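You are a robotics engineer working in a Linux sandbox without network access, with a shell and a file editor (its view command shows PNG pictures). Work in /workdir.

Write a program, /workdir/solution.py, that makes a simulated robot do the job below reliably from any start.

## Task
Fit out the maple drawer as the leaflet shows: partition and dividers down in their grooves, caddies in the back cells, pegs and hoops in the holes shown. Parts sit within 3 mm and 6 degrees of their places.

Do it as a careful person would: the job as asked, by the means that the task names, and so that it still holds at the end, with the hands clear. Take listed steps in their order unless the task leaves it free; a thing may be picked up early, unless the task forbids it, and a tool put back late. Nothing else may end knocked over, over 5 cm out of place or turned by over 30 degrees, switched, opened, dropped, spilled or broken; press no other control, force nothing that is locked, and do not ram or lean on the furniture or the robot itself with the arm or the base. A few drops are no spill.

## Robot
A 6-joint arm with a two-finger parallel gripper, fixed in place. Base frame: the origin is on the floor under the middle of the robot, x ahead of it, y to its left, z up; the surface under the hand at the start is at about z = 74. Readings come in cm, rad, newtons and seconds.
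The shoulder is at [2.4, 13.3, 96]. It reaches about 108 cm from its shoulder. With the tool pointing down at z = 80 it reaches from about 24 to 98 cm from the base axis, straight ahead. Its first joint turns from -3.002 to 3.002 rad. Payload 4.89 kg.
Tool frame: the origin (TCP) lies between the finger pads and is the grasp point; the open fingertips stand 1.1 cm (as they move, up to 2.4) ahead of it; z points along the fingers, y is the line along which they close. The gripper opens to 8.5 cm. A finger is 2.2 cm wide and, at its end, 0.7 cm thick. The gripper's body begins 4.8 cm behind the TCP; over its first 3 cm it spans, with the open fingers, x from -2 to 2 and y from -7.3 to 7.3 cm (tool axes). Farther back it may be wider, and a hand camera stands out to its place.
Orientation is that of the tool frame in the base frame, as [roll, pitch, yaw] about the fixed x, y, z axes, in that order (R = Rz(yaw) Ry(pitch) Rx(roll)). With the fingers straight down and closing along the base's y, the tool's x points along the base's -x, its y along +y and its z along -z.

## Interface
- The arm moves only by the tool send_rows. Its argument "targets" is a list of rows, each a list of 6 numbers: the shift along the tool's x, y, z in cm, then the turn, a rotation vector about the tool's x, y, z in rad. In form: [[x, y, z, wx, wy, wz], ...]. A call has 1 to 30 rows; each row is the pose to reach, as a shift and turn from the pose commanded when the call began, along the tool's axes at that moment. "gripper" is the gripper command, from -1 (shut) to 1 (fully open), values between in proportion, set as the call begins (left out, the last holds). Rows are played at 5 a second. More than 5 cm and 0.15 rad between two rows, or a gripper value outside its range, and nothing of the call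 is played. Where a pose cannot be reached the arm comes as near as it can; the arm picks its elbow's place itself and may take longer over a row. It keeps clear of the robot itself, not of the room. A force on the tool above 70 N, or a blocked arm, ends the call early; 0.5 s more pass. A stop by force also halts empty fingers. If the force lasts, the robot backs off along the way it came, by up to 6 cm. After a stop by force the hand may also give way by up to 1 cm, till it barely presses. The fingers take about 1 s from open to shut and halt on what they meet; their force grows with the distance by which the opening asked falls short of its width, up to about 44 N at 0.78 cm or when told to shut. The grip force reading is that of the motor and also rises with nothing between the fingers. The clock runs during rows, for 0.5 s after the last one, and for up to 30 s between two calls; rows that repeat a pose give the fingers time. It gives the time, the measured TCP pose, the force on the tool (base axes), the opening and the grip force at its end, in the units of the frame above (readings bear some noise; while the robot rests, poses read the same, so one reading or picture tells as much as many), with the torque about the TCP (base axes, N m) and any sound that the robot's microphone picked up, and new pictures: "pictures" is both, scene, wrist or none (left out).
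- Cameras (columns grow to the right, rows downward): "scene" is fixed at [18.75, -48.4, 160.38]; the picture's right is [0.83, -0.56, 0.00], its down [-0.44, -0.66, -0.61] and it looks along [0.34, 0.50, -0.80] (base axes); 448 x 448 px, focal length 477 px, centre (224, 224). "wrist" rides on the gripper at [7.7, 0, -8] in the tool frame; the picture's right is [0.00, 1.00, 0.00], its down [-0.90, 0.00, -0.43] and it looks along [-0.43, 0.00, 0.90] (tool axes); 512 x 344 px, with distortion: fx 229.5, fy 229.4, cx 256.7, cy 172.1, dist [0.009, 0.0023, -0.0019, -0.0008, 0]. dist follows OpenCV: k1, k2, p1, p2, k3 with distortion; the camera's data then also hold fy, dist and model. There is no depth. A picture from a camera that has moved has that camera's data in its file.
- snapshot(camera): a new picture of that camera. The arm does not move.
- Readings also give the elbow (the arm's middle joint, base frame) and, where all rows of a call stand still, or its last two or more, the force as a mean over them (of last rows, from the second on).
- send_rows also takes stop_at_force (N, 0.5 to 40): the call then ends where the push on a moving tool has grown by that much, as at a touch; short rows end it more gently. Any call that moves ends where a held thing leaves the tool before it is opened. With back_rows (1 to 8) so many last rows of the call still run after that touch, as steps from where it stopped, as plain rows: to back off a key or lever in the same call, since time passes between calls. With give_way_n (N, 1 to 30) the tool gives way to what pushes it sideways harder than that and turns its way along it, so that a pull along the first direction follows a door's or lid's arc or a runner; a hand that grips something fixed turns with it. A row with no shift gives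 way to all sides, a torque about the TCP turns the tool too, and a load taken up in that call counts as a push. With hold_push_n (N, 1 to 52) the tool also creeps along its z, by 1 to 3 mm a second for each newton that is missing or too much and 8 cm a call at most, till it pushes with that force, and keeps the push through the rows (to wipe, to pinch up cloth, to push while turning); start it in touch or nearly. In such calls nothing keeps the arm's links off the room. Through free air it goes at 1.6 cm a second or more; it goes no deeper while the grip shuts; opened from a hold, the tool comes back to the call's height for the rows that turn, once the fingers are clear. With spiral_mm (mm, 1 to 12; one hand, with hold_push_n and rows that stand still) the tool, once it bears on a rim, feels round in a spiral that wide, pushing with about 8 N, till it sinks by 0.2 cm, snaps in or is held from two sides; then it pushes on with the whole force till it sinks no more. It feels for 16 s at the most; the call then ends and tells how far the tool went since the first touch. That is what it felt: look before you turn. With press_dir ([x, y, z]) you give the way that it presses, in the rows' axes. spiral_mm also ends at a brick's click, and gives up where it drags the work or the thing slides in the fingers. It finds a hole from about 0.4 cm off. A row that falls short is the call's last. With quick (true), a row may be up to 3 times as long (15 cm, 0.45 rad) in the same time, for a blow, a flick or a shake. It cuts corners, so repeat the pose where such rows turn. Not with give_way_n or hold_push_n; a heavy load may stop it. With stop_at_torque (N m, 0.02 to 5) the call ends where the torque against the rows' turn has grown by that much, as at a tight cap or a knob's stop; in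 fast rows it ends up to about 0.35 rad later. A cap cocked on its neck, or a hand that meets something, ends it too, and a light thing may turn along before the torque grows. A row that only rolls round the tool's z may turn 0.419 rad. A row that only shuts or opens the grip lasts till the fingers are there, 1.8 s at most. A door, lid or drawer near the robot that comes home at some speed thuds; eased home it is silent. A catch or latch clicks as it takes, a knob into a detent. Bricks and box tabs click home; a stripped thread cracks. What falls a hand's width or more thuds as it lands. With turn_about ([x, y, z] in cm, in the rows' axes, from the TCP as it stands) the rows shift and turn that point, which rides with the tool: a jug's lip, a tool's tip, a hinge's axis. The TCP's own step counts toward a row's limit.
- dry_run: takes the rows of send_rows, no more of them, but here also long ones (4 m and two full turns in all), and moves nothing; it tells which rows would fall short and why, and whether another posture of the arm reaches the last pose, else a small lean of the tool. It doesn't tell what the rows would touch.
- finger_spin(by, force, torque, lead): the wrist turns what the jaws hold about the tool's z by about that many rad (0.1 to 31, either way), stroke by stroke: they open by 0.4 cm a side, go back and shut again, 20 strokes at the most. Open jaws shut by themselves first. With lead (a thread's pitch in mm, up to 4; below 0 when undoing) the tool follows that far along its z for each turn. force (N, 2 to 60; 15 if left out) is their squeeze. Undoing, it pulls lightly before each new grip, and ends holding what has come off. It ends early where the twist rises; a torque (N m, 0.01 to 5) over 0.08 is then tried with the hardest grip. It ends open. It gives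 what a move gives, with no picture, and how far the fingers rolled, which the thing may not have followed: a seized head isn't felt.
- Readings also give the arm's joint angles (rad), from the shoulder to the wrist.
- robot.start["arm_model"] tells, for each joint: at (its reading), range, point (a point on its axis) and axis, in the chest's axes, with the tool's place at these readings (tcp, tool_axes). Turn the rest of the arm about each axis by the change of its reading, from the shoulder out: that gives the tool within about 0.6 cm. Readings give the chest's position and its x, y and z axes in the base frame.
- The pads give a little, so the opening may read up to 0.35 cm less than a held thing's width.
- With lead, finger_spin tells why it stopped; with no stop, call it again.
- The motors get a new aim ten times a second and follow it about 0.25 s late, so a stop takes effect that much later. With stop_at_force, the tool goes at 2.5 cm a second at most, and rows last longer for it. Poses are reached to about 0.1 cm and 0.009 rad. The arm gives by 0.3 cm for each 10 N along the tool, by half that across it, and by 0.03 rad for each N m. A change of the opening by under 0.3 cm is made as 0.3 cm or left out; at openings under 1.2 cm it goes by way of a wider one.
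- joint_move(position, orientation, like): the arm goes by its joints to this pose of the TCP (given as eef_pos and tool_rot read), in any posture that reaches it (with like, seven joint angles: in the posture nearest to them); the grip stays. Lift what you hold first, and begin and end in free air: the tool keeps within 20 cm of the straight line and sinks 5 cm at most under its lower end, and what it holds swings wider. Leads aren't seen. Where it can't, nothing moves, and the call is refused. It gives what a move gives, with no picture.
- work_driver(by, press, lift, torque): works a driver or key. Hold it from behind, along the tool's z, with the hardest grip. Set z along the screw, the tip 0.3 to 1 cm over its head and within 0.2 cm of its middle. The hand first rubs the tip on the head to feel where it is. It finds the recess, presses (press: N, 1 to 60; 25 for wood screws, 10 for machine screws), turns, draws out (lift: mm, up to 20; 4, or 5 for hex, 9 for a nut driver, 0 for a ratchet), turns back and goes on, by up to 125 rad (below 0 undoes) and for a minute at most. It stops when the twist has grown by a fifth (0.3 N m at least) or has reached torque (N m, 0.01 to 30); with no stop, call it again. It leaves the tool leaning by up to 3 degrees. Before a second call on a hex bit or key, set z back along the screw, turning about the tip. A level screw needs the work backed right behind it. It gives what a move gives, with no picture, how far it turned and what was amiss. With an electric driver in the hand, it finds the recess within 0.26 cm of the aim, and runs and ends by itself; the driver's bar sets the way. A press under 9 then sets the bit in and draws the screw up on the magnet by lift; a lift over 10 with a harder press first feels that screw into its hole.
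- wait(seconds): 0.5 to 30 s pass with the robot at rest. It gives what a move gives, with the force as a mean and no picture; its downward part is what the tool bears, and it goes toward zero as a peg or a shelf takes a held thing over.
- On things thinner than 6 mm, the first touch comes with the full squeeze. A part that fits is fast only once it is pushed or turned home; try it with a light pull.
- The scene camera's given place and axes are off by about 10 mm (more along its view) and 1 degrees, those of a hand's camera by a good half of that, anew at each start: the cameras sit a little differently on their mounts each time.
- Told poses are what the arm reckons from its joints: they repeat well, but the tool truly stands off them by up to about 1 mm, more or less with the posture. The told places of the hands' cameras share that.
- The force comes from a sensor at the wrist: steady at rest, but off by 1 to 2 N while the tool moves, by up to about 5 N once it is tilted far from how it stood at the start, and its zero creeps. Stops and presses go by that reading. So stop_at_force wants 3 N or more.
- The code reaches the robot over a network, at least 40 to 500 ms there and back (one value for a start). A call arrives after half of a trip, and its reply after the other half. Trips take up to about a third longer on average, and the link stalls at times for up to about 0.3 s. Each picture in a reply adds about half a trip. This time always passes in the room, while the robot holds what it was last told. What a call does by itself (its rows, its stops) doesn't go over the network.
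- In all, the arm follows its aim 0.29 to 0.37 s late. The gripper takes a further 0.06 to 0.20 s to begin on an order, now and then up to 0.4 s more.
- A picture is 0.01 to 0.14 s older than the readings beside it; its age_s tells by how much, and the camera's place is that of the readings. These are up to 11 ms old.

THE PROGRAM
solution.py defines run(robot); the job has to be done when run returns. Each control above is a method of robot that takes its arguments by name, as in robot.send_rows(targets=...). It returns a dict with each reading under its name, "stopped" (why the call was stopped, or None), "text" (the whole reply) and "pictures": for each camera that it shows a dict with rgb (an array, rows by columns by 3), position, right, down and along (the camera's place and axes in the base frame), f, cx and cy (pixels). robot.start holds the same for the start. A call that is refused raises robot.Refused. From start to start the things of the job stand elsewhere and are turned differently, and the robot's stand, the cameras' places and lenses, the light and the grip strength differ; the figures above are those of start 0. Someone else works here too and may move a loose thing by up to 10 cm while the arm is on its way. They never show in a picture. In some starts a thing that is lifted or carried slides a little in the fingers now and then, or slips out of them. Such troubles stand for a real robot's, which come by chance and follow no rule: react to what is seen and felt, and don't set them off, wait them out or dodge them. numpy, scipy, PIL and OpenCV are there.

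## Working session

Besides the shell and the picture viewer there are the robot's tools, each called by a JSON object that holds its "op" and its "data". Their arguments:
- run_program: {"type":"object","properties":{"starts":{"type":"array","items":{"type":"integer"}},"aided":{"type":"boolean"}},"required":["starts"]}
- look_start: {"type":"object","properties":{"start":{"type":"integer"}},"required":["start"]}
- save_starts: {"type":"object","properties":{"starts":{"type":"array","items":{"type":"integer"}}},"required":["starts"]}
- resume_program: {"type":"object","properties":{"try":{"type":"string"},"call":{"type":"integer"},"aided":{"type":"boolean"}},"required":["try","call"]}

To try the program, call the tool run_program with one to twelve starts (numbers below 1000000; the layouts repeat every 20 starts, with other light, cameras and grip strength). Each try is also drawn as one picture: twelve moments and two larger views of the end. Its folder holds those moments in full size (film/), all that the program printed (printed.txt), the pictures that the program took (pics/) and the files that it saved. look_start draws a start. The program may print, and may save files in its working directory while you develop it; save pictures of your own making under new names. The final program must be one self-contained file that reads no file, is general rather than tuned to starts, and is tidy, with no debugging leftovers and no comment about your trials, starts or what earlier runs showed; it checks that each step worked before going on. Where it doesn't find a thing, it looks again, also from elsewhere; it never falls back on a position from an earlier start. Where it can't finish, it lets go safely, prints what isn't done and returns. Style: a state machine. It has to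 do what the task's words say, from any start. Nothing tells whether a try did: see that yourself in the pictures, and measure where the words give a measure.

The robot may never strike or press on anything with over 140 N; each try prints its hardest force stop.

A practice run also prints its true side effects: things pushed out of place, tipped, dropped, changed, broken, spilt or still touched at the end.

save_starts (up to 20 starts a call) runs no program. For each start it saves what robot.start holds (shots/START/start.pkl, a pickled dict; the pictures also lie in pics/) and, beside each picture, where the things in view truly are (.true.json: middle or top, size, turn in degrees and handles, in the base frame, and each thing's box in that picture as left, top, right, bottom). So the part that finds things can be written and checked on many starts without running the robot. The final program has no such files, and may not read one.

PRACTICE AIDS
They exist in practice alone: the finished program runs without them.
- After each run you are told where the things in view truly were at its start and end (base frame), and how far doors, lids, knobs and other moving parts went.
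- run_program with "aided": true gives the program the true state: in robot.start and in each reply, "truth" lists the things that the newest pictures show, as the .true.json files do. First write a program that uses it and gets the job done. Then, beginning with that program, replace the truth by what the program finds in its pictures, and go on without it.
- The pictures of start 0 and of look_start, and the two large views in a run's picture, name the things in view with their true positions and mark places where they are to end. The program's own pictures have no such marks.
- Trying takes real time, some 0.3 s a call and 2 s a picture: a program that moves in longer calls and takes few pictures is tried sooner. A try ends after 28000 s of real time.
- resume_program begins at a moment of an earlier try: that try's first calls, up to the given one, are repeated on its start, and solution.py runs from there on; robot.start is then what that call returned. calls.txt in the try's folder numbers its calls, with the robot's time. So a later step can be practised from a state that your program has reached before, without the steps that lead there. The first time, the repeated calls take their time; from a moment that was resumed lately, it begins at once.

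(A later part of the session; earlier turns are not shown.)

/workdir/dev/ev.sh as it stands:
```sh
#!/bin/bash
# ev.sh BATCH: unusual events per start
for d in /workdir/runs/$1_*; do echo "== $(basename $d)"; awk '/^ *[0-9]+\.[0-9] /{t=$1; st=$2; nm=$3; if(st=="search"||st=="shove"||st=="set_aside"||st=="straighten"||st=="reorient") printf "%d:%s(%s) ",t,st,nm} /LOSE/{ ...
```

```bash
cd /workdir; dev/ev.sh 021; cat src/i_job.py
```

```text
== 021_start142
DROP [LOSE in carry] 311:search(caddy) [LOSE in grasp] 355:search(caddy) GIVEUP 773:set_aside(caddy) [LOSE in grasp] 863:search(hoop) DROP [LOSE in carry] 902:search(hoop) DROP [LOSE in carry] 970:search(hoop) DROP [LOSE in carry] 1048:search(peg) [LOSE in carry slip] 1149:search(peg) [LOSE in carry slip] 1201:search(peg) 1293:search(caddy) 1353:set_aside(long) [LOSE in set_aside] 1386:search(long) 1435:reorient(long) 1485:straighten(long) 1509:straighten(long) 1534:straighten(long) 1547:set_aside(long) 1574:set_aside(long) 1647:straighten(long) 1671:straighten(long) 1695:straighten(long) 1709:set_aside(long) 1736:set_aside(long) 1808:straighten(long) 1832:straighten(long) 1857:straighten(long) 1870:set_aside(long) GIVEUP [LOSE in approach] 1950:search(cross) 2018:straighten(cross) 2046:straighten(cross) 2072:straighten(cross) 2084:set_aside(cross) [LOSE in grasp] 2134:search(cross) [LOSE in release] 2216:search(cross) [LOSE in carry slip] 2303:search(peg) [LOSE in carry] 2354:search(peg) 2425:set_aside(peg) [LOSE in carry slip] 2498:search(peg) [LOSE in carry slip] 2549:search(peg) 2623:set_aside(peg) [LOSE in carry slip] 2690:search(peg) [LOSE in carry slip] 2756:search(peg) GIVEUP 2800:search(caddy) 2821:search(caddy) 2854:search(caddy) 2909:search(long) 2959:search(caddy) 2991:search(caddy) 3041:search(caddy) DROP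 [LOSE in carry] 3241:search(peg) 3320:search(caddy) 3375:search(caddy) 3433:search(caddy) 3480:search(long) [LOSE in approach] 3540:search(long) 3564:search(long) 3591:search(long) 3632:search(long) 3659:search(long) 3683:search(long) 3726:search(long) GIVEUP 
== 021_start143
100:straighten(partition) DROP [LOSE in carry] 321:search(caddy) DROP [LOSE in carry] 394:search(hoop) DROP [LOSE in carry] 496:search(hoop) 566:set_aside(hoop) [LOSE in release] 667:search(hoop) DROP [LOSE in carry] 782:search(peg) 800:search(peg) 824:search(peg) 905:search(peg) 924:search(peg) 1066:search(peg) 1115:search(peg) 1163:search(peg) 1227:search(peg) 1278:search(peg) 1326:search(peg) 1391:search(peg) 1443:search(peg) 1491:search(peg) GIVEUP 
== 021_start144
DROP [LOSE in carry] 294:search(caddy) 357:set_aside(caddy) DROP [LOSE in carry] 469:search(hoop) 567:set_aside(hoop) 
== 021_start145
DROP [LOSE in carry] 235:search(caddy) DROP [LOSE in carry] 357:search(hoop) DROP [LOSE in carry] 449:search(hoop) DROP [LOSE in carry] 566:search(peg) DROP [LOSE in carry] 709:search(peg) 
== 021_start146
134:straighten(long) DROP [LOSE in carry] 269:search(caddy) DROP [LOSE in carry] 407:search(hoop) [LOSE in approach] 527:search(hoop) [LOSE in release] 772:search(hoop) [LOSE in release] 849:search(hoop) [LOSE in release] 908:search(hoop) 968:set_aside(hoop) 1062:set_aside(hoop) [LOSE in release] 1133:search(hoop) [LOSE in carry] 1182:search(hoop) 1202:search(hoop) 1228:search(hoop) [LOSE in release] 1342:search(hoop) 1361:search(hoop) GIVEUP 1371:search(hoop) 1390:search(hoop) [LOSE in release] 1494:search(hoop) 1513:search(hoop) 1539:search(hoop) [LOSE in grasp] 1613:search(hoop) 1632:search(hoop) GIVEUP 1642:search(hoop) 1661:search(hoop) 1707:search(hoop) 1746:search(hoop) 1772:search(hoop) 1817:search(hoop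) 1852:search(hoop) 1879:search(hoop) 1924:search(hoop) GIVEUP DROP [LOSE in carry] 1963:search(peg) [LOSE in grasp] 2026:search(peg) [LOSE in grasp] 2086:search(peg) [LOSE in grasp] 2150:search(peg) [LOSE in grasp] 2215:search(peg) 2236:shove(peg) [LOSE in shove] 2275:search(peg) 
== 021_start147
DROP [LOSE in carry] 294:search(caddy) DROP [LOSE in carry] 448:search(hoop) [LOSE in grasp] 491:search(hoop) [LOSE in grasp] 533:search(hoop) [LOSE in release] 669:search(hoop) GIVEUP 1108:search(hoop) 1129:search(hoop) 1152:search(hoop) 1194:search(hoop) 1219:search(hoop) 1241:search(hoop) 1284:search(hoop) 1308:search(hoop) 1331:search(hoop) GIVEUP DROP [LOSE in carry] 1358:search(peg) DROP [LOSE in carry] 1469:search(peg) 1492:search(peg) 1521:search(peg) [LOSE in approach] 1638:search(peg) 1660:search(peg) 1686:search(peg) 1733:search(peg) 1767:search(peg) 1792:search(peg) 1837:search(peg) 1870:search(peg) 1896:search(peg) GIVEUP 
== 021_start148
DROP [LOSE in carry] 276:search(caddy) DROP [LOSE in carry] 406:search(hoop) DROP [LOSE in carry] 532:search(hoop) 550:shove(hoop) [LOSE in shove] 579:search(hoop) [LOSE in release] 632:search(hoop) 650:search(hoop) 678:search(hoop) [LOSE in release] 764:search(hoop) 798:shove(hoop) [LOSE in shove] 815:search(hoop) 863:set_aside(hoop) [LOSE in release] 983:search(hoop) DROP [LOSE in carry] 1098:search(peg) 1117:search(peg) DROP [LOSE in carry] 1193:search(peg) 1276:set_aside(peg) 
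== 021_start149
DROP [LOSE in carry] 308:search(caddy) 362:set_aside(caddy) DROP [LOSE in carry] 469:search(hoop) DROP [LOSE in carry] 549:search(hoop) DROP [LOSE in carry] 624:search(peg) 689:set_aside(peg) DROP [LOSE in carry] 856:search(peg) 


# ------------------------------------------------------------------------------ the job

# Camera places, points to look at and yaws of the hand that cover the table within the arm's reach.
SURVEY = [((48, 15, 124), (60, 15), 0), ((36, -24, 114), (42, -22), -0.3), ((55, -6, 112), (58, -8), -1.5),
          ((58, -32, 112), (61, -38), -1.5), ((66, -28, 112), (83, -28), -0.3), ((68, 6, 114), (88, 2), 0),
          ((70, 30, 112), (68, 42), 1.4), ((46, 54, 112), (60, 44), 0.3)]
CLOSE_VIEWS = [((0, -8, 25), 1.4), ((-12, 0, 23), 0), ((0, -3, 25), -1.4)]
WIGGLES = (0.14, 0.22, 0.32)


class Stuck(Exception):
    """The job cannot go on."""


class Job:
    """The state machine. Each state is a method that returns the next state, or None at the end."""

    def __init__(self, robot):
        self.robot, self.arm, self.world = robot, Arm(robot), World()
        self.planner = Planner(self.arm, self.world)
        self.tries = collections.Counter()
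        self.slot = self.part = self.plan = self.aside = self.hold = self.target = None
        self.sighting, self.first_hold, self.loose = [], None, False

    def run(self):
        state = self.survey
        try:
            while state:
                self.robot.tag = state.__name__; log("%6.1f" % self.arm.reply["clock"], state.__name__, self.slot.name if self.slot else "", self.arm.pose.p, "w", self.arm.width)  #dev
                state = state()
        except (Stuck, self.robot.Refused) as trouble:
            self.give_up(trouble)

    # Helpers of the states.

    def count(self, what, most):
        """Count another try at something for the present slot."""
        key = what, SLOTS.index(self.slot) if self.slot else None
        self.tries[key] += 1
        if self.tries[key] > most:
            raise Stuck(f"could not {what}")
        return self.tries[key]

    def picture(self):
        reply = {**self.arm.reply, **self.robot.snapshot(camera="wrist")}
        set_truth(reply)  #dev
        return View(reply, self.world.lens)

    def holding(self):
        """Whether the part is still in the fingers; it is taken to move with them."""
        if self.hold:
            self.part.pose = self.arm.pose @ self.hold
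        return bool(self.hold) and self.arm.width > 0.25

    def travel(self, end, width=None):
        first, second = self.planner.route(end, self.part if self.holding() else None)
        return self.arm.move(first, first, second, end, rest=2, width=width)

    def look_from(self, eye, target, yaw):
        pose = self.planner.viewpoint(np.array(eye, float), np.array(target, float), yaw)
        if pose:
            self.travel(self.planner.route(pose, self.part if self.holding() else None)[1])
        return self.picture()

    def look_over_table(self, attempt=1):
        shift = np.array([-4, 5, 3]) * (attempt - 1)
        return [self.look_from(eye + shift, (*target, PEGBOARD_Z), yaw) for eye, target, yaw in SURVEY]

    def look_around(self, point, radius, height, count=4):
        heading = self.arm.posture(Frame(point, DOWN))[0]
        target = np.r_[point[:2], max(point[2], TABLE_Z + 3)]
        yaws = heading + np.linspace(-2.3, 2.3, count) * (1 if self.arm.split(self.arm.aim)[6] < heading else -1)
        return [self.look_from(target + spin(yaw) @ [-radius, 0, height], target, yaw) for yaw in yaws]

    def let_go(self):
        self.hold = None
        self.world.failures.clear()
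        self.arm.jaws(min(self.arm.width + 1.0, WIDEST))
        self.arm.move(self.arm.aim.backed(2), self.arm.aim.backed(HOVER + 1), stride=2.0, rest=2)

    def lose(self):
        """Forget the part. One that has slipped out of the fingers did so a little way back, and has fallen."""
        log("   LOSE", self.arm.pose.p, self.arm.reply["stopped"], self.arm.reply.get("heard"))  #dev
        if self.hold:
            back = (self.plan.pick.p - self.arm.pose.p) * [1, 1, 0]
            self.part.pose = self.part.pose.shifted(unit(back) * min(norm(back), 5)).at_height(TABLE_Z)
        self.hold = None
        self.world.forget(self.part)
        return self.search

    def height(self):
        """How far the held part is above its goal."""
        return self.arm.pose.p[2] - self.target.p[2]

    def goals(self):
        return self.aside or self.world.goals(self.slot)

    def aim_at(self, goals):
        """Set the tool's target for the held part from what is known now; False if there is none."""
        self.hold = self.arm.pose.inverse() @ self.part.pose
        planners = (Planner(self.arm, self.world, slack) for slack in (0.0, 0.3))
        targets = (planner.place(self.part, self.hold, self.arm.width, goals)[1] for planner in planners)
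        self.target = next(filter(None, targets), None)
        return bool(self.target)

    def aim_aside(self):
        """Set a target for putting the held part down, to take it anew; False if there is none."""
        self.aside = next((poses for poses in self.planner.asides(self.part) if poses and self.aim_at(poses)), None)
        return bool(self.aside)

    def measure(self):
        """Look at the held part and the drawer together; False if the part is gone or the drawer has moved."""
        if not self.holding():
            return False
        view = self.picture()
        self.world.track_held(self.part, view, self.loose)
        found = self.world.track_drawer([view])
        return (self.aim_at([nearest(self.goals(), self.part.pose)]) or self.aim_at(self.goals())) and found

    def plumb(self):
        """Make up for what is still wrong with the tool's turn, so that the part's lowest end comes down true."""
        shape, pose = self.part.shape, self.target @ self.hold
        foot = self.hold(shape.middle - np.abs(pose.R[2]) @ shape.size / 2 * pose.R[2])
        self.target = Frame(self.target(foot) - self.arm.pose.R @ foot, self.arm.aim.R)

    def wiggle(self, radius):
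        """Circle with a light push on the part, so that it drops over the edge that it has caught on."""
        middle, hold = self.arm.aim.at_height(self.arm.pose.p[2] - 0.2) @ self.hold, self.hold.inverse()
        twist = radius / 20 * (self.part.kind in (HOOPS, CADDIES))
        poses = [Frame(middle.p + spin(phase) @ [radius, 0, 0], spin(twist * np.sin(2 * phase)) @ middle.R) @ hold
                 for phase in np.linspace(0, 2.5 * np.pi, 11)]
        self.arm.play([middle @ hold] + poses + [middle @ hold])

    # The states.

    def survey(self):
        """Look over the table, learn the camera from the pegboard, and find all things."""
        attempt = self.count("find the drawer", 3)
        views = self.look_over_table(attempt)
        guesses = [guess for view in views for guess in grid_guesses(view, 1)]
        if not guesses:
            return self.survey
        grid = max(guesses, key=lambda guess: len(guess[1].holes))[0].p
        views += [self.look_from(grid + offset, grid, yaw) for offset, yaw in CLOSE_VIEWS]
        self.world.lens.mount = np.zeros(6)
        self.world.drawer = calibrate(views, self.world.lens)
        if not self.world.drawer:
            return self.survey
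        log("  mount", self.world.lens.mount, "drawer", self.world.drawer.p, self.world.drawer.yaw)  #dev
        self.world.table = Table(views)
        self.world.update(views[:len(SURVEY) + 1])
        if any(map(self.world.missing, STOCK)):
            self.world.update(self.look_over_table(attempt + 1))
        self.world.table.add(self.world.things())
        self.world.berths += [(HOOP, part.pose @ Frame(HOOP.foot)) for part in self.world.parts
                              if part.kind is HOOPS and not part.askew]
        return self.choose

    def choose(self):
        """Choose a part, and how to take it: one that has fallen into the drawer, or one for the leaflet's next step."""
        world = self.world
        if not world.empty_slots():
            return self.inspect
        loose = [part for part in world.parts if not part.slot and part.kind not in FIXTURES]
        self.slot = ([world.next_slot(part) for part in loose if world.in_drawer(part)] + world.empty_slots())[0]
        parts = [part for part in loose if part.kind is self.slot.kind]
        if world.missing(self.slot.kind) and self.tries["misses"] < 3:
            return self.search
        self.plan = self.planner.plan(parts)
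        if not self.plan:
            world.lost.update({part.kind: part.middle for part in parts[:1]})
            world.failures.clear()
            return self.search
        self.part, self.slot, self.tries["misses"] = self.plan.part, world.next_slot(self.plan.part), 0
        if isinstance(self.plan, Shove):
            return self.shove
        self.aside = self.plan.aside
        return self.approach

    def shove(self):
        """Push or drag a fallen part, which the fingers cannot get round, clear of its neighbours."""
        self.count(f"push the {self.slot.name} clear", 6)
        arm, (part, start, end, drags) = self.arm, self.plan
        way = (end.p - start.p) * [1, 1, 0]
        self.travel(start.backed(HOVER), 0)
        if arm.feel(start):
            if not drags:
                arm.move(end, stride=0.25, stop_at_force=8)
            elif not arm.feel(start.backed(-2.5), 4):
                arm.play(arm.between(arm.aim, arm.aim.shifted(way), max(0.2, norm(way) / 29), 1), hold_push_n=4)
            log("   shoved", drags, arm.pose.p - start.p, end.p - start.p, arm.force, (arm.reply["stopped"] or "")[:50])  #dev
            part.pose = part.pose.shifted((arm.pose.p - start.p) * [1, 1, 0])
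            arm.move(arm.aim.shifted(UP if drags else -unit(way)))
        arm.move(arm.aim.backed(HOVER), stride=2.0)
        return self.lose()

    def search(self):
        """Look again for what is missing: first where it was last seen, then everywhere."""
        attempt = self.count(f"find a {self.slot.name} that can be taken", 12)
        point, misses = self.world.lost.get(self.slot.kind), self.tries["misses"]
        if point is None or misses % 3 == 2:
            self.world.update(self.look_over_table(1 + attempt % 2))
        else:
            self.world.update(self.look_around(point, *((13, 29, 4), (9, 24, 5))[misses % 3]), point)
        self.tries["misses"] += 1
        return self.choose

    def approach(self):
        """Hover over the part and see where it is now."""
        self.count(f"get at the {self.slot.name}", 16)
        log("   plan cost %.2f" % self.plan.cost, "grip", self.plan.grip.tool.p, "lean %.2f" % angle(self.plan.pick.R[:, 2], -UP), "open", self.plan.opening, "roll %.2f" % self.arm.posture(self.plan.pick)[1])  #dev
        self.travel(self.plan.pick.backed(HOVER), self.plan.opening)
        self.sighting = [self.picture()]
        if not self.world.track(self.part, self.sighting):
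            return self.lose()
        grips = self.part.kind.all_grips if self.aside else self.part.kind.grips
        before, self.plan = self.plan, self.planner.pick(self.part, self.goals(), grips)
        if not self.plan:
            return self.choose
        change = before.pick.step_to(self.plan.pick)
        return self.grasp if norm(change[:3]) < 1.5 and norm(change[3:]) < 0.3 else self.approach

    def grasp(self):
        """Put the fingers round the part, check that it is between them, and close them."""
        arm, part, pick = self.arm, self.part, self.plan.pick
        if part.askew or part.pose.R[2, 2] < 0.9:
            self.world.failures.append((part.middle, self.plan.grip.width))
        arm.move(pick.backed(4.0), pick.backed(3.0), stride=2.0, rest=0, width=self.plan.opening)
        arm.feel(pick)
        log("   at pick", arm.pose.step_to(pick) * [1, 1, 1, 1e3, 1e3, 1e3], (arm.reply["stopped"] or "")[:60])  #dev
        seen = self.world.track(part, [self.picture()], self.sighting, 0.3)
        step = min((arm.pose.step_to(part.pose @ way @ self.plan.grip.tool) for way in part.kind.sames), key=norm)
        if not seen or (np.abs(step[:3]) > [0.6, 0.4, 0.5]).any():
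            arm.move(arm.aim.backed(HOVER), stride=2.0)
            return self.lose()
        arm.jaws(0)
        log("   closed", arm.width, "step", step)  #dev
        if abs(arm.width - self.plan.grip.width) > 0.35:
            arm.jaws(self.plan.opening)
            arm.move(arm.aim.backed(HOVER), stride=2.0)
            return self.lose()
        self.hold = self.first_hold = Frame().nudged(step * [1, 0, 1, 0, 1, 0]) @ self.plan.grip.tool.inverse()
        self.loose, part.views, part.slot = arm.width > 5 if part.kind in BOARDS else part.askew, [], None
        return self.carry

    def carry(self):
        """Lift the part and take it to above its goal."""
        self.count(f"carry the {self.slot.name}", 24)
        if self.holding() and (self.aim_at(self.goals()) or self.aim_aside()):
            step = self.arm.pose.step_to(self.target)
            if not self.aside and norm(step[:2]) < 0.5 and abs(step[2]) < 1.5 and norm(step[3:]) < 0.1:
                return self.insert
            self.arm.move(self.arm.aim.raised(2.0), stride=1.2, rest=0)
        if self.holding() and self.target:
            self.travel(self.planner.route(self.target.raised(self.part.kind.entry + 2.5), self.part)[1])
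        if not self.holding():
            return self.lose()
        if not self.target:
            raise Stuck(f"could not bring the {self.slot.name} to its place")
        pinned = self.part.kind is HOOPS and (self.target @ self.hold).R[2, 2] > 0.9
        return self.carry if self.arm.stopped else self.set_aside if self.aside and not pinned else self.align

    def set_aside(self):
        """Put the part down by feel, to take it anew with a better grip. A board has to drop into the rack's slot."""
        arm, part = self.arm, self.part
        self.measure()
        if self.holding() and self.target:
            arm.move(self.target.at_height(arm.aim.p[2]), self.target.raised(4.0), stride=2.0, rest=0)
            arm.settle(self.target.raised(2.8), 0.006)
            self.measure()
        if not (self.holding() and self.target):
            return self.carry
        self.plumb()
        for offset in (0, 0.25, -0.25, 0.5, -0.5):
            aim = self.target.shifted(offset * (self.target @ self.hold).R[:, 1])
            arm.move(arm.aim.at_height(aim.p[2] + 2.5), aim.raised(2.5), stride=1.0)
            arm.feel(aim.raised(-1.0), 4)
            log("   aside %.2f" % self.height(), part.pose.R[2], arm.force, (arm.reply["stopped"] or "")[:50])  #dev
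            if not self.holding():
                return self.lose()
            if self.height() < 0.8 or part.kind not in BOARDS:
                self.let_go()
                part.views = [self.picture()]
                seen = self.world.track(part, self.look_around(part.middle, 13, 29, 3))
                return self.choose if seen else self.lose()
        return self.carry

    def align(self):
        """Bring the part just above its place, by what the camera shows of both."""
        self.count(f"line up the {self.slot.name}", 16)
        tolerances = [0.008, 0.008, self.part.kind.play]
        for attempt in range(4):
            if not self.measure():
                return self.reorient if self.holding() else self.lose()
            hover = self.target.raised(self.part.kind.entry + 1.2)
            log("   off", hover.p - self.arm.pose.p, turn_vector(hover.R @ self.arm.pose.R.T) * 1e3)  #dev
            near = norm(hover.p - self.arm.pose.p) < 0.3
            if attempt and near and (attempt > 1 or self.arm.turned_as(hover, tolerances)):
                break
            if self.height() > self.part.kind.entry + 3.5:
                self.arm.move(hover.at_height(self.arm.aim.p[2]), hover.raised(1.0), stride=2.0, rest=0)
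            if not self.holding() or not self.arm.settle(hover, tolerances):
                return self.carry
        return self.insert

    def reorient(self):
        """Look for the drawer from higher up, with the part in the hand."""
        self.count(f"find the drawer for the {self.slot.name}", 3)
        views = self.look_around(self.world.drawer([0, 6, 0]), 12, 36)
        if self.holding() and not self.world.track_drawer(views):
            self.world.find_drawer(views)
        return self.carry

    def insert(self):
        """Lower the part by feel, and search in small circles where it catches."""
        arm, kind = self.arm, self.part.kind
        attempt = self.count(f"get the {self.slot.name} down into its place", 10)
        self.plumb()
        arm.move(self.target.raised(min(self.height(), kind.entry + 0.7)), rest=0)
        if kind in BOARDS and attempt > 1 and self.height() > kind.entry:
            arm.move(self.target.raised(kind.entry), stride=0.3, rest=2)
            self.wiggle(WIGGLES[(attempt - 2) % 3])
        for caught in range(4):
            arm.feel(arm.aim.at_height(self.target.p[2] - 0.5), 4 + 2 * caught)
            log("   down %.2f" % self.height(), (arm.pose.p - self.target.p)[:2], arm.force, arm.reply["wrist_torque"], (arm.reply["stopped"] or "")[:50])  #dev
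            if not self.holding():
                return self.lose()
            if self.height() < (1.5 if kind.entry > 1.5 else 0.28 if caught < 3 else 0.65):
                if kind is PEGS and caught and not self.world.sits(self.part, self.slot, [self.picture()]):
                    break
                return self.centre
            if caught == 3 or kind in BOARDS and self.height() > 3.6:
                break
            if kind is PEGS or kind is HOOPS and caught == 1:
                arm.play([arm.aim] * 10, hold_push_n=10, spiral_mm=3 + caught, press_dir=list(-arm.aim.R[2]))
            else:
                self.wiggle(WIGGLES[caught])
            log("   searched %.2f" % self.height(), (arm.pose.p - self.target.p)[:2], arm.force, arm.reply["wrist_torque"], (arm.reply["stopped"] or "")[:70])  #dev
        arm.move(arm.aim.at_height(self.target.p[2] + kind.entry + 3), stride=1.0, rest=2)
        if kind not in BOARDS:
            self.hold, self.loose = self.first_hold, not self.loose
        if not self.holding():
            return self.lose()
        if kind in BOARDS:
            return self.straighten
        return self.carry if attempt % 3 == 0 and self.aim_aside() else self.align

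    def straighten(self):
        """Press a board that has caught, and so may have swung in the fingers, lightly onto the drawer's flat rim."""
        arm, part = self.arm, self.part
        rims = [self.world.drawer @ rim.raised(part.shape.size[2]) @ way for rim in RIMS for way in BOTH_WAYS]
        if self.aim_at(rims) and arm.move(self.target.raised(3.0), stride=3.0):
            arm.feel(self.target.raised(-2.0), 12)
            arm.move(arm.aim.raised(-0.2), rest=3)
            log("   on rim %.2f" % self.height(), arm.force, (arm.reply["stopped"] or "")[:50])  #dev
            if self.holding():
                self.hold = arm.pose.inverse() @ part.pose.at_height(rims[0].p[2] - 0.1)
        if self.holding() and self.count(f"straighten the {self.slot.name}", 9) % 3 == 0:
            self.aim_aside()
        return self.carry

    def centre(self):
        """Slide a board in its grooves till its notches are where the cross dividers will come down."""
        arm, world = self.arm, self.world
        for _ in range(4 * (self.part.kind in (PARTITIONS, LONGS))):
            views = [self.picture()]
            if not (self.holding() and world.track_drawer(views)):
                break
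            shift = world.drawer.local(world.fit_seated(self.part, self.slot, views).p)[0]
            log("   centre %.2f" % shift)  #dev
            if abs(shift) < 0.05:
                break
            aim = arm.aim.shifted(-np.clip(shift, -0.25, 0.25) * world.drawer.R[:, 0])
            arm.move(aim.raised(0.5), aim, stride=0.5, rest=2)
        return self.release if self.holding() else self.lose()

    def release(self):
        """Let go, back off, and check that the part sits in its place."""
        self.let_go()
        views = [self.picture()]
        self.world.track_drawer(views)
        if self.aside:
            self.part.pose = nearest(self.aside, self.part.pose)
            return self.choose if self.world.track(self.part, views) else self.lose()
        if not self.world.sits(self.part, self.slot, views):
            return self.lose()
        self.world.seat(self.part, self.slot)
        return self.choose

    def inspect(self):
        """Look at the finished drawer from four sides, and go back to whatever is out of place."""
        self.count("get all parts to stay in their places", 3)
        middle = self.world.drawer([0, 9, 0])
        self.world.update(self.look_around(middle, 12, 31), middle)
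        if self.world.empty_slots():
            return self.choose
        print("All parts sit in their places.")
        return None

    def give_up(self, trouble):
        """Put down what the hand holds, draw back, and tell what is left to do."""
        log("GIVE UP", trouble)  #dev
        if self.holding():
            self.arm.feel(self.arm.aim.at_height(TABLE_Z + 2.5))
            self.let_go()
        self.arm.move(self.arm.drawn_in(self.arm.aim.at_height(max(self.arm.aim.p[2], TABLE_Z + 22))))
        left = collections.Counter(slot.name for slot in self.world.empty_slots())
        print(f"Stopped: {trouble}. Not in place:", ", ".join(f"{count} x {name}" for name, count in left.items()))


def run(robot):
    Job(robot).run()
```

```bash
cd /workdir; cat src/h_plan.py
```

```text
# ------------------------------------------------------------------------------ planning

HOVER, WIDEST = 6.5, 8.5
SIGHT = np.array([-0.3, 0.0, 0.954])
Plan = collections.namedtuple("Plan", "cost part grip pick opening aside", defaults=[None] * 5)
Shove = collections.namedtuple("Shove", "part start end drags")


def fits_round(shape, grip, opening):
    """Whether the open hand stays clear of the shape that it is to grip."""
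    hand = hand_shape(round(opening, 1))
    return min(shape.solid.distance(grip.tool(hand.skin)).min(),
               hand.solid.distance(grip.tool.local(shape.skin)).min()) > 0.15


def remembered(items):
    """An iterator whose copies share what has been worked out once."""
    return itertools.tee(items, 1)[0]


class Planner:
    """Chooses grips and ways that the arm reaches and that keep clear of things; with a slack, less strictly."""

    def __init__(self, arm, world, slack=0.0):
        self.arm, self.world, self.slack = arm, world, slack

    def strain(self, tool, lift):
        """How far the wrist has to roll for a pose of the tool; infinite if the arm cannot work there."""
        if not all(self.arm.reaches(pose, 0.7 - self.slack) for pose in (tool, tool.backed(HOVER), tool.raised(lift))):
            return np.inf
        return 0.04 * self.arm.posture(tool)[1] ** 2

    def crowding(self, tool, widths, obstacles):
        """How near the hand comes to things at a pose and on its way there; infinite if it would touch."""
        gap = np.inf
        for width, back in [(width, 0) for width in widths] + [(max(widths), 2), (max(widths), 5)]:
            gap = min(gap, obstacles.gap(hand_shape(round(width, 1)), tool.backed(back)))
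            if gap < 0.1 - self.slack:
                return np.inf
        wrist = self.arm.wrist_points(tool)
        if min(obstacles.solid.distance(wrist).min(), wrist[:, 2].min() - TABLE_Z) < 7.5 - 2 * self.slack:
            return np.inf
        return 1.5 * max(1.2 - gap, 0) ** 2

    def best_tool(self, tools, widths, obstacles, lift, bound):
        """The cost and the pose of the best of these tool poses, if it costs less than the bound."""
        best = bound, None
        leans = np.arccos(np.clip([-tool.R[2, 2] for tool in tools], -1, 1))
        costs = 2 * leans ** 2 + 0.5 * leans + [0.08 * (3 - np.sum(tool.R * self.arm.aim.R)) for tool in tools]
        for index in np.argsort(costs):
            tool, cost = tools[index], costs[index]
            if cost < best[0] and leans[index] < 1.3 + self.slack / 4:
                cost += self.strain(tool, lift)
                cost += self.crowding(tool, widths, obstacles) if cost < best[0] else 0
                best = (cost, tool) if cost < best[0] else best
        return best

    def place(self, part, hold, width, goals, obstacles=None, bound=np.inf):
        """The cost and the tool's pose for putting a part, held this way, on the best of the goals."""
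        tools = [goal @ hold.inverse() for goal in goals]
        tools = [tool for tool in tools if tool.R[2] @ CAMERA_ON_TOOL > 3 - 3 * self.slack]
        obstacles = obstacles or Obstacles(self.world.things(part))
        return self.best_tool(tools, [min(width + 1, WIDEST)], obstacles, part.kind.entry + 2, bound)

    def take(self, part, pose, grip, obstacles, bound=np.inf):
        """The best plan for closing the fingers on a part in a pose with a given grip; or None."""
        if sum(width == grip.width and norm(place - pose(part.shape.middle)) < 3
               for place, width in self.world.failures) > 1:
            return None
        best, tools = Plan(bound), [pose @ way @ grip.tool for way in part.kind.sames]
        for spare, extra in ((2.0, 0.0), (1.1, 0.8)):
            opening, least = min(grip.width + spare, WIDEST), grip.cost + extra
            if least < best.cost:
                cost, tool = self.best_tool(tools, [opening, grip.width], obstacles, 3, best.cost - least)
                if tool and fits_round(part.shape, grip, opening):
                    best = Plan(least + cost, part, grip, tool, opening)
        return best if best.part else None

    def pick(self, part, goals, grips, pose=None):
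        """The best plan for taking a part, as it is or from another pose, to one of the goals; or None."""
        best, obstacles = Plan(np.inf), Obstacles(self.world.things(part))
        for grip in grips:
            plan = grip.cost < best.cost and self.take(part, pose or part.pose, grip, obstacles, best.cost)
            if plan:
                cost, end = self.place(part, grip.tool.inverse(), grip.width, goals, obstacles, best.cost - plan.cost)
                best = plan._replace(cost=plan.cost + cost) if end else best
        return best if best.part else None

    def berths(self, part):
        """Poses in the places that parts came from: as supplied, and for a board in the rack also on its end."""
        shape, others = part.shape, Obstacles(self.world.things(part)[2:])
        slots = [slot for owner, slot in self.world.berths if abs(owner.size[1] - shape.size[1]) < 0.1]
        upright = [shape.lying(axes) for axes in HALF_TURNS[:2]]
        if part.kind not in BOARDS:
            return [slot @ pose for slot in slots for pose in upright if others.gap(shape, slot.raised(1.8) @ pose) > 0.7], []
        slots = sorted(slots, key=lambda slot: -others.gap(shape, slot.raised(1) @ upright[0]))[:1]
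        on_end = [shape.lying(QUARTER_TURNS[3] @ axes).shifted(end * X) for axes in HALF_TURNS for end in (-6.4, 6.4)]
        return [[slot @ pose for slot in slots for pose in poses if others.gap(shape, slot @ pose) > 0.7]
                for poses in (upright, on_end)]

    def clearings(self, part, lies):
        """Poses of a part that lies in one of these ways, at the two places with the most room around them."""
        table, obstacles, poses = self.world.table, Obstacles(self.world.things(part)), []
        points = table.points[np.abs(norm((table.points - self.arm.shoulder)[..., :2]) - 60) < 17]
        room = np.minimum(0.7 * table.room(points), obstacles.solid.distance(points + 0.5 * UP))
        for _ in range(2):
            point = points[room.argmax()]
            room[norm(points - point) < 20] = 0
            poses += [level(*point, yaw) @ part.shape.lying(axes) for axes in lies for yaw in np.arange(8) * np.pi / 4]
        return [pose for pose in poses if obstacles.gap(part.shape, pose.raised(1.0)) > 0.95
                and table.room(pose(part.shape.skin)).min() > 2]

    def asides(self, part):
        """Yields lists of poses to put a part down in: one move from its slot, two moves, flat, as it is."""
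        kind, (upright, on_end), clearings = part.kind, self.berths(part), self.clearings(part, part.kind.lies)

        def leading_to(ends, grips, poses):
            return [pose @ way for pose in poses if ends and self.pick(part, ends, grips, pose) for way in kind.sames]

        goals, ready = self.world.goals(self.world.next_slot(part)), []
        for poses in (upright, on_end if kind in BOARDS else clearings):
            poses = leading_to(goals, kind.grips, poses)
            ready += poses
            yield poses
        yield on_end if kind in BOARDS else leading_to(ready, kind.all_grips, clearings * (kind is not PEGS))
        yield [pose @ way for pose in clearings for way in kind.sames]
        yield self.clearings(part, [part.pose.R])

    def open_grips(self, part, pose):
        """The grips with which the fingers get round a part in a pose."""
        obstacles = Obstacles(self.world.things(part))
        return (grip for grip in part.kind.all_grips if self.take(part, pose, grip, obstacles))

    def detour(self, part, asides, pose=None):
        """A plan for putting a part aside, as it is or from another pose; or None."""
        grips = list(self.open_grips(part, pose or part.pose))
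        for poses in copy.copy(asides) if grips else []:
            plan = poses and self.pick(part, poses, grips, pose)
            if plan:
                return plan._replace(aside=poses)
        return None

    def slides(self, part, way, things=None):
        """Whether a part can go this way without pressing into what it touches or meeting anything else."""
        for thing in self.world.things(part) if things is None else things:
            obstacle = Obstacles([thing], -np.inf)
            gaps = [obstacle.gap(part.shape, part.pose.shifted(shift)) for shift in spaced(0 * way, way, 0.6)]
            if min(gaps) < (0.4 if gaps[0] > 0.7 else min(gaps[0], 0) - 0.25):
                return False
        return True

    def neighbours(self, part):
        """The caddies, hoops and pegs near a part that may be moved for its sake, the nearest first."""
        gaps = {other: other.shape.solid.distance(other.pose.local(part.pose(part.shape.skin))).min()
                for other in self.world.parts if other.kind in (CADDIES, HOOPS, PEGS) and other is not part
                and (self.world.in_drawer(part) or not other.slot)}
        return [other for other in sorted(gaps, key=gaps.get) if gaps[other] < 9]

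    def put_away(self, parts):
        """A plan for putting one of these parts aside, the first that can be; or None."""
        return next(filter(None, (self.detour(part, remembered(self.asides(part))) for part in parts)), None)

    def make_room(self, part, method):
        """A plan for putting aside a neighbour, so that a method of the planner will work for the part; or None."""
        near = self.neighbours(part)
        for count in range(len(near)):
            if method(Planner(self.arm, self.world.without(near[:count + 1]))):
                return self.put_away(near[count::-1])
        return None

    def passes(self, start, end, obstacles):
        """Whether the shut hand can go straight from one pose to another."""
        return all(self.strain(pose, 0) + self.crowding(pose, [0.0], obstacles) < np.inf
                   for pose in [start] + self.arm.between(start, end, 1.5, 1))

    def roll(self, part, way):
        """A plan for rolling a flat peg this way, as far as the fingertips stay on it; or None."""
        obstacles, axis = Obstacles(self.world.things(part)), part.pose.R[:, 2]
        for behind, lean, shift, half in itertools.product((1.9, 1.3, 0.8), (0, 0.15, 0.3), (0, -1.5, 1.5), (0, np.pi)):
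            tilt = turn(lean * cross(UP, way))
            touch = Frame(part.pose(PEG.pivot) + shift * axis + tilt @ ((1.1 - behind) * way + 0.98 * UP),
                          tilt @ hand_axes(np.arctan2(way[1], way[0]) + half)).backed(tip_reach(0))
            end = touch.shifted(2 * (behind - 0.15) * way)
            if self.passes(touch, end, obstacles):
                return self.slides(part, way) and Shove(part, touch.backed(1.2), end.backed(1.2), True)
        return None

    def roll_free(self, part):
        """A plan for rolling a flat peg toward the nearest place where the fingers can get round it; or None."""
        if part.kind is not PEGS or abs(part.pose.R[2, 2]) > 0.15:
            return None
        bare, ahead = Planner(self.arm, self.world.without(self.neighbours(part))), unit(cross(part.pose.R[:, 2], UP))
        ways = (side * length * ahead for length in np.arange(1.0, 10.0) for side in (-1, 1))
        way = next((unit(way) for way in ways
                    if bare.slides(part, way) and next(bare.open_grips(part, part.pose.shifted(way)), None)), None)
        if way is None:
            return None
        return self.roll(part, way) or self.make_room(part, lambda planner: planner.roll(part, way))

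    def stroke(self, part, way, drags):
        """A plan for moving a part this way with the shut fingers, pushing from behind or dragging from above."""
        obstacles, alone = Obstacles(self.world.things(part)), Obstacles([(part.shape, part.pose)])
        hand, heading, toward = hand_shape(0.0), np.arctan2(way[1], way[0]), -UP if drags else unit(way)
        for lean, depth, quarter in itertools.product((0, 0.28, -0.28), (0.7, 0.2), (1, 3, 0, 2)):
            axes = turn(lean * toward) @ hand_axes(heading + quarter * np.pi / 2)
            tool = Frame(part.pose(part.shape.pivot), axes).backed(tip_reach(0) - depth)
            poses = (tool.shifted(-back * toward) for back in np.arange(16, 0, -0.3))
            touch = next((pose for pose in poses if alone.gap(hand, pose) < 0.1), tool)
            start, end = touch.shifted(-1.2 * toward), touch.shifted(way)
            if self.passes(start, end, obstacles):
                return Shove(part, start, end, drags)
        return None

    def climb(self, part):
        """A plan for dragging a board that lies tilted against something low up onto it; or None."""
        upward = part.pose.R[:, 2] * np.sign(part.pose.R[2, 2])
        if part.kind in BOARDS and 0.3 < upward[2] < 0.8 and self.slides(part, 3 * upward):
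            return self.stroke(part, 4 * upward, True)
        return None

    def shoves(self, part):
        """Yields plans for moving a part along the ground, each with the pose that it leads to."""
        longest = part.pose.R[:, part.shape.size.argmax()]
        flat = part.kind in BOARDS and abs(part.pose.R[2, 1]) > 0.55
        for eighths, length in itertools.product(((0, 4), (2, 6, 1, 3, 5, 7)), (6.0, 9.5, 13.0)):
            for eighth in eighths:
                way = length * spin(np.arctan2(longest[1], longest[0]) + eighth * np.pi / 4) @ X
                if self.world.table.room(part.middle[None] + way)[0] > 7 and self.slides(part, way):
                    shove = self.stroke(part, way, False) or flat and self.stroke(part, way, True)
                    if shove:
                        yield shove, part.pose.shifted(way)

    def options(self, part):
        """Yields a plan for a part, or None, for each way of getting at it, from the simplest on."""
        slot, asides, shoves = self.world.next_slot(part), remembered(self.asides(part)), remembered(self.shoves(part))
        yield part.askew and self.put_away(other for other in self.neighbours(part)
                                           if not self.slides(part, 8 * UP, [(other.shape, other.pose)]))
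        yield slot is self.world.empty_slots()[0] and self.pick(part, self.world.goals(slot), part.kind.grips)
        yield self.detour(part, asides)
        yield next((shove for shove, pose in copy.copy(shoves) if self.detour(part, asides, pose)), None)
        yield self.make_room(part, lambda planner: planner.detour(part, asides))
        yield self.roll_free(part)
        others = [shove for shove, _ in shoves]
        yield self.climb(part) or others and others[RANDOM.integers(len(others))]

    def plan(self, parts):
        """The simplest plan for one of these parts. Those in the drawer come first, those under others last."""
        def urgency(part):
            return not self.world.in_drawer(part), not self.slides(part, 6 * UP)

        parts = sorted(parts, key=lambda part: (urgency(part), not part.askew, norm(part.middle - self.world.drawer.p)))
        for _, group in itertools.groupby(parts, urgency):
            group = list(group)  #dev
            for rank, plans in enumerate(itertools.zip_longest(*map(self.options, group))):
                log("   chose", rank, *["%s %s %s" % (p.middle, p.pose.R[2], bool(q)) for p, q in zip(group, plans) if q or rank and p.askew])  #dev
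                if any(plans):
                    return next(filter(None, plans))
        return None

    def route(self, end, held=None):
        """Waypoints that take the hand, and a part in it, over everything to a pose."""
        start, obstacles = self.arm.aim, Obstacles(self.world.things(held))
        body = np.concatenate([hand_shape(width).skin for width in (0.0, WIDEST)])
        if held:
            body = np.concatenate([body, self.arm.pose.local(held.pose(held.shape.skin))])
        height = min(start.p[2], end.p[2])
        for _ in range(4):
            over = [self.arm.drawn_in(pose.at_height(max(height, pose.p[2]))) for pose in (start, end)]
            path = [over[0]] + self.arm.between(*over, 2.0, 0.1)
            rises = [pose.p[2] + obstacles.rise(pose(body)) + 2.6 for pose in path]
            if all(rise < pose.p[2] + 0.3 for rise, pose in zip(rises, path)):
                break
            height = max(rises)
        return over

    def viewpoint(self, eye, target, yaw):
        """A pose of the tool that puts the camera at the eye, or as near as it gets, looking at the target."""
        inward = unit((self.arm.shoulder - eye) * [1, 1, 0])
        for way in range(0, 60, 2):
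            place, axes = eye + way * inward, hand_axes(yaw)
            sight, wanted = axes @ SIGHT, unit(target - place)
            axes = turn(unit(cross(sight, wanted)) * angle(sight, wanted)) @ axes
            pose = Frame(place - axes @ CAMERA_ON_TOOL, axes)
            if self.arm.reaches(pose, 1.5):
                return pose
        return None
```

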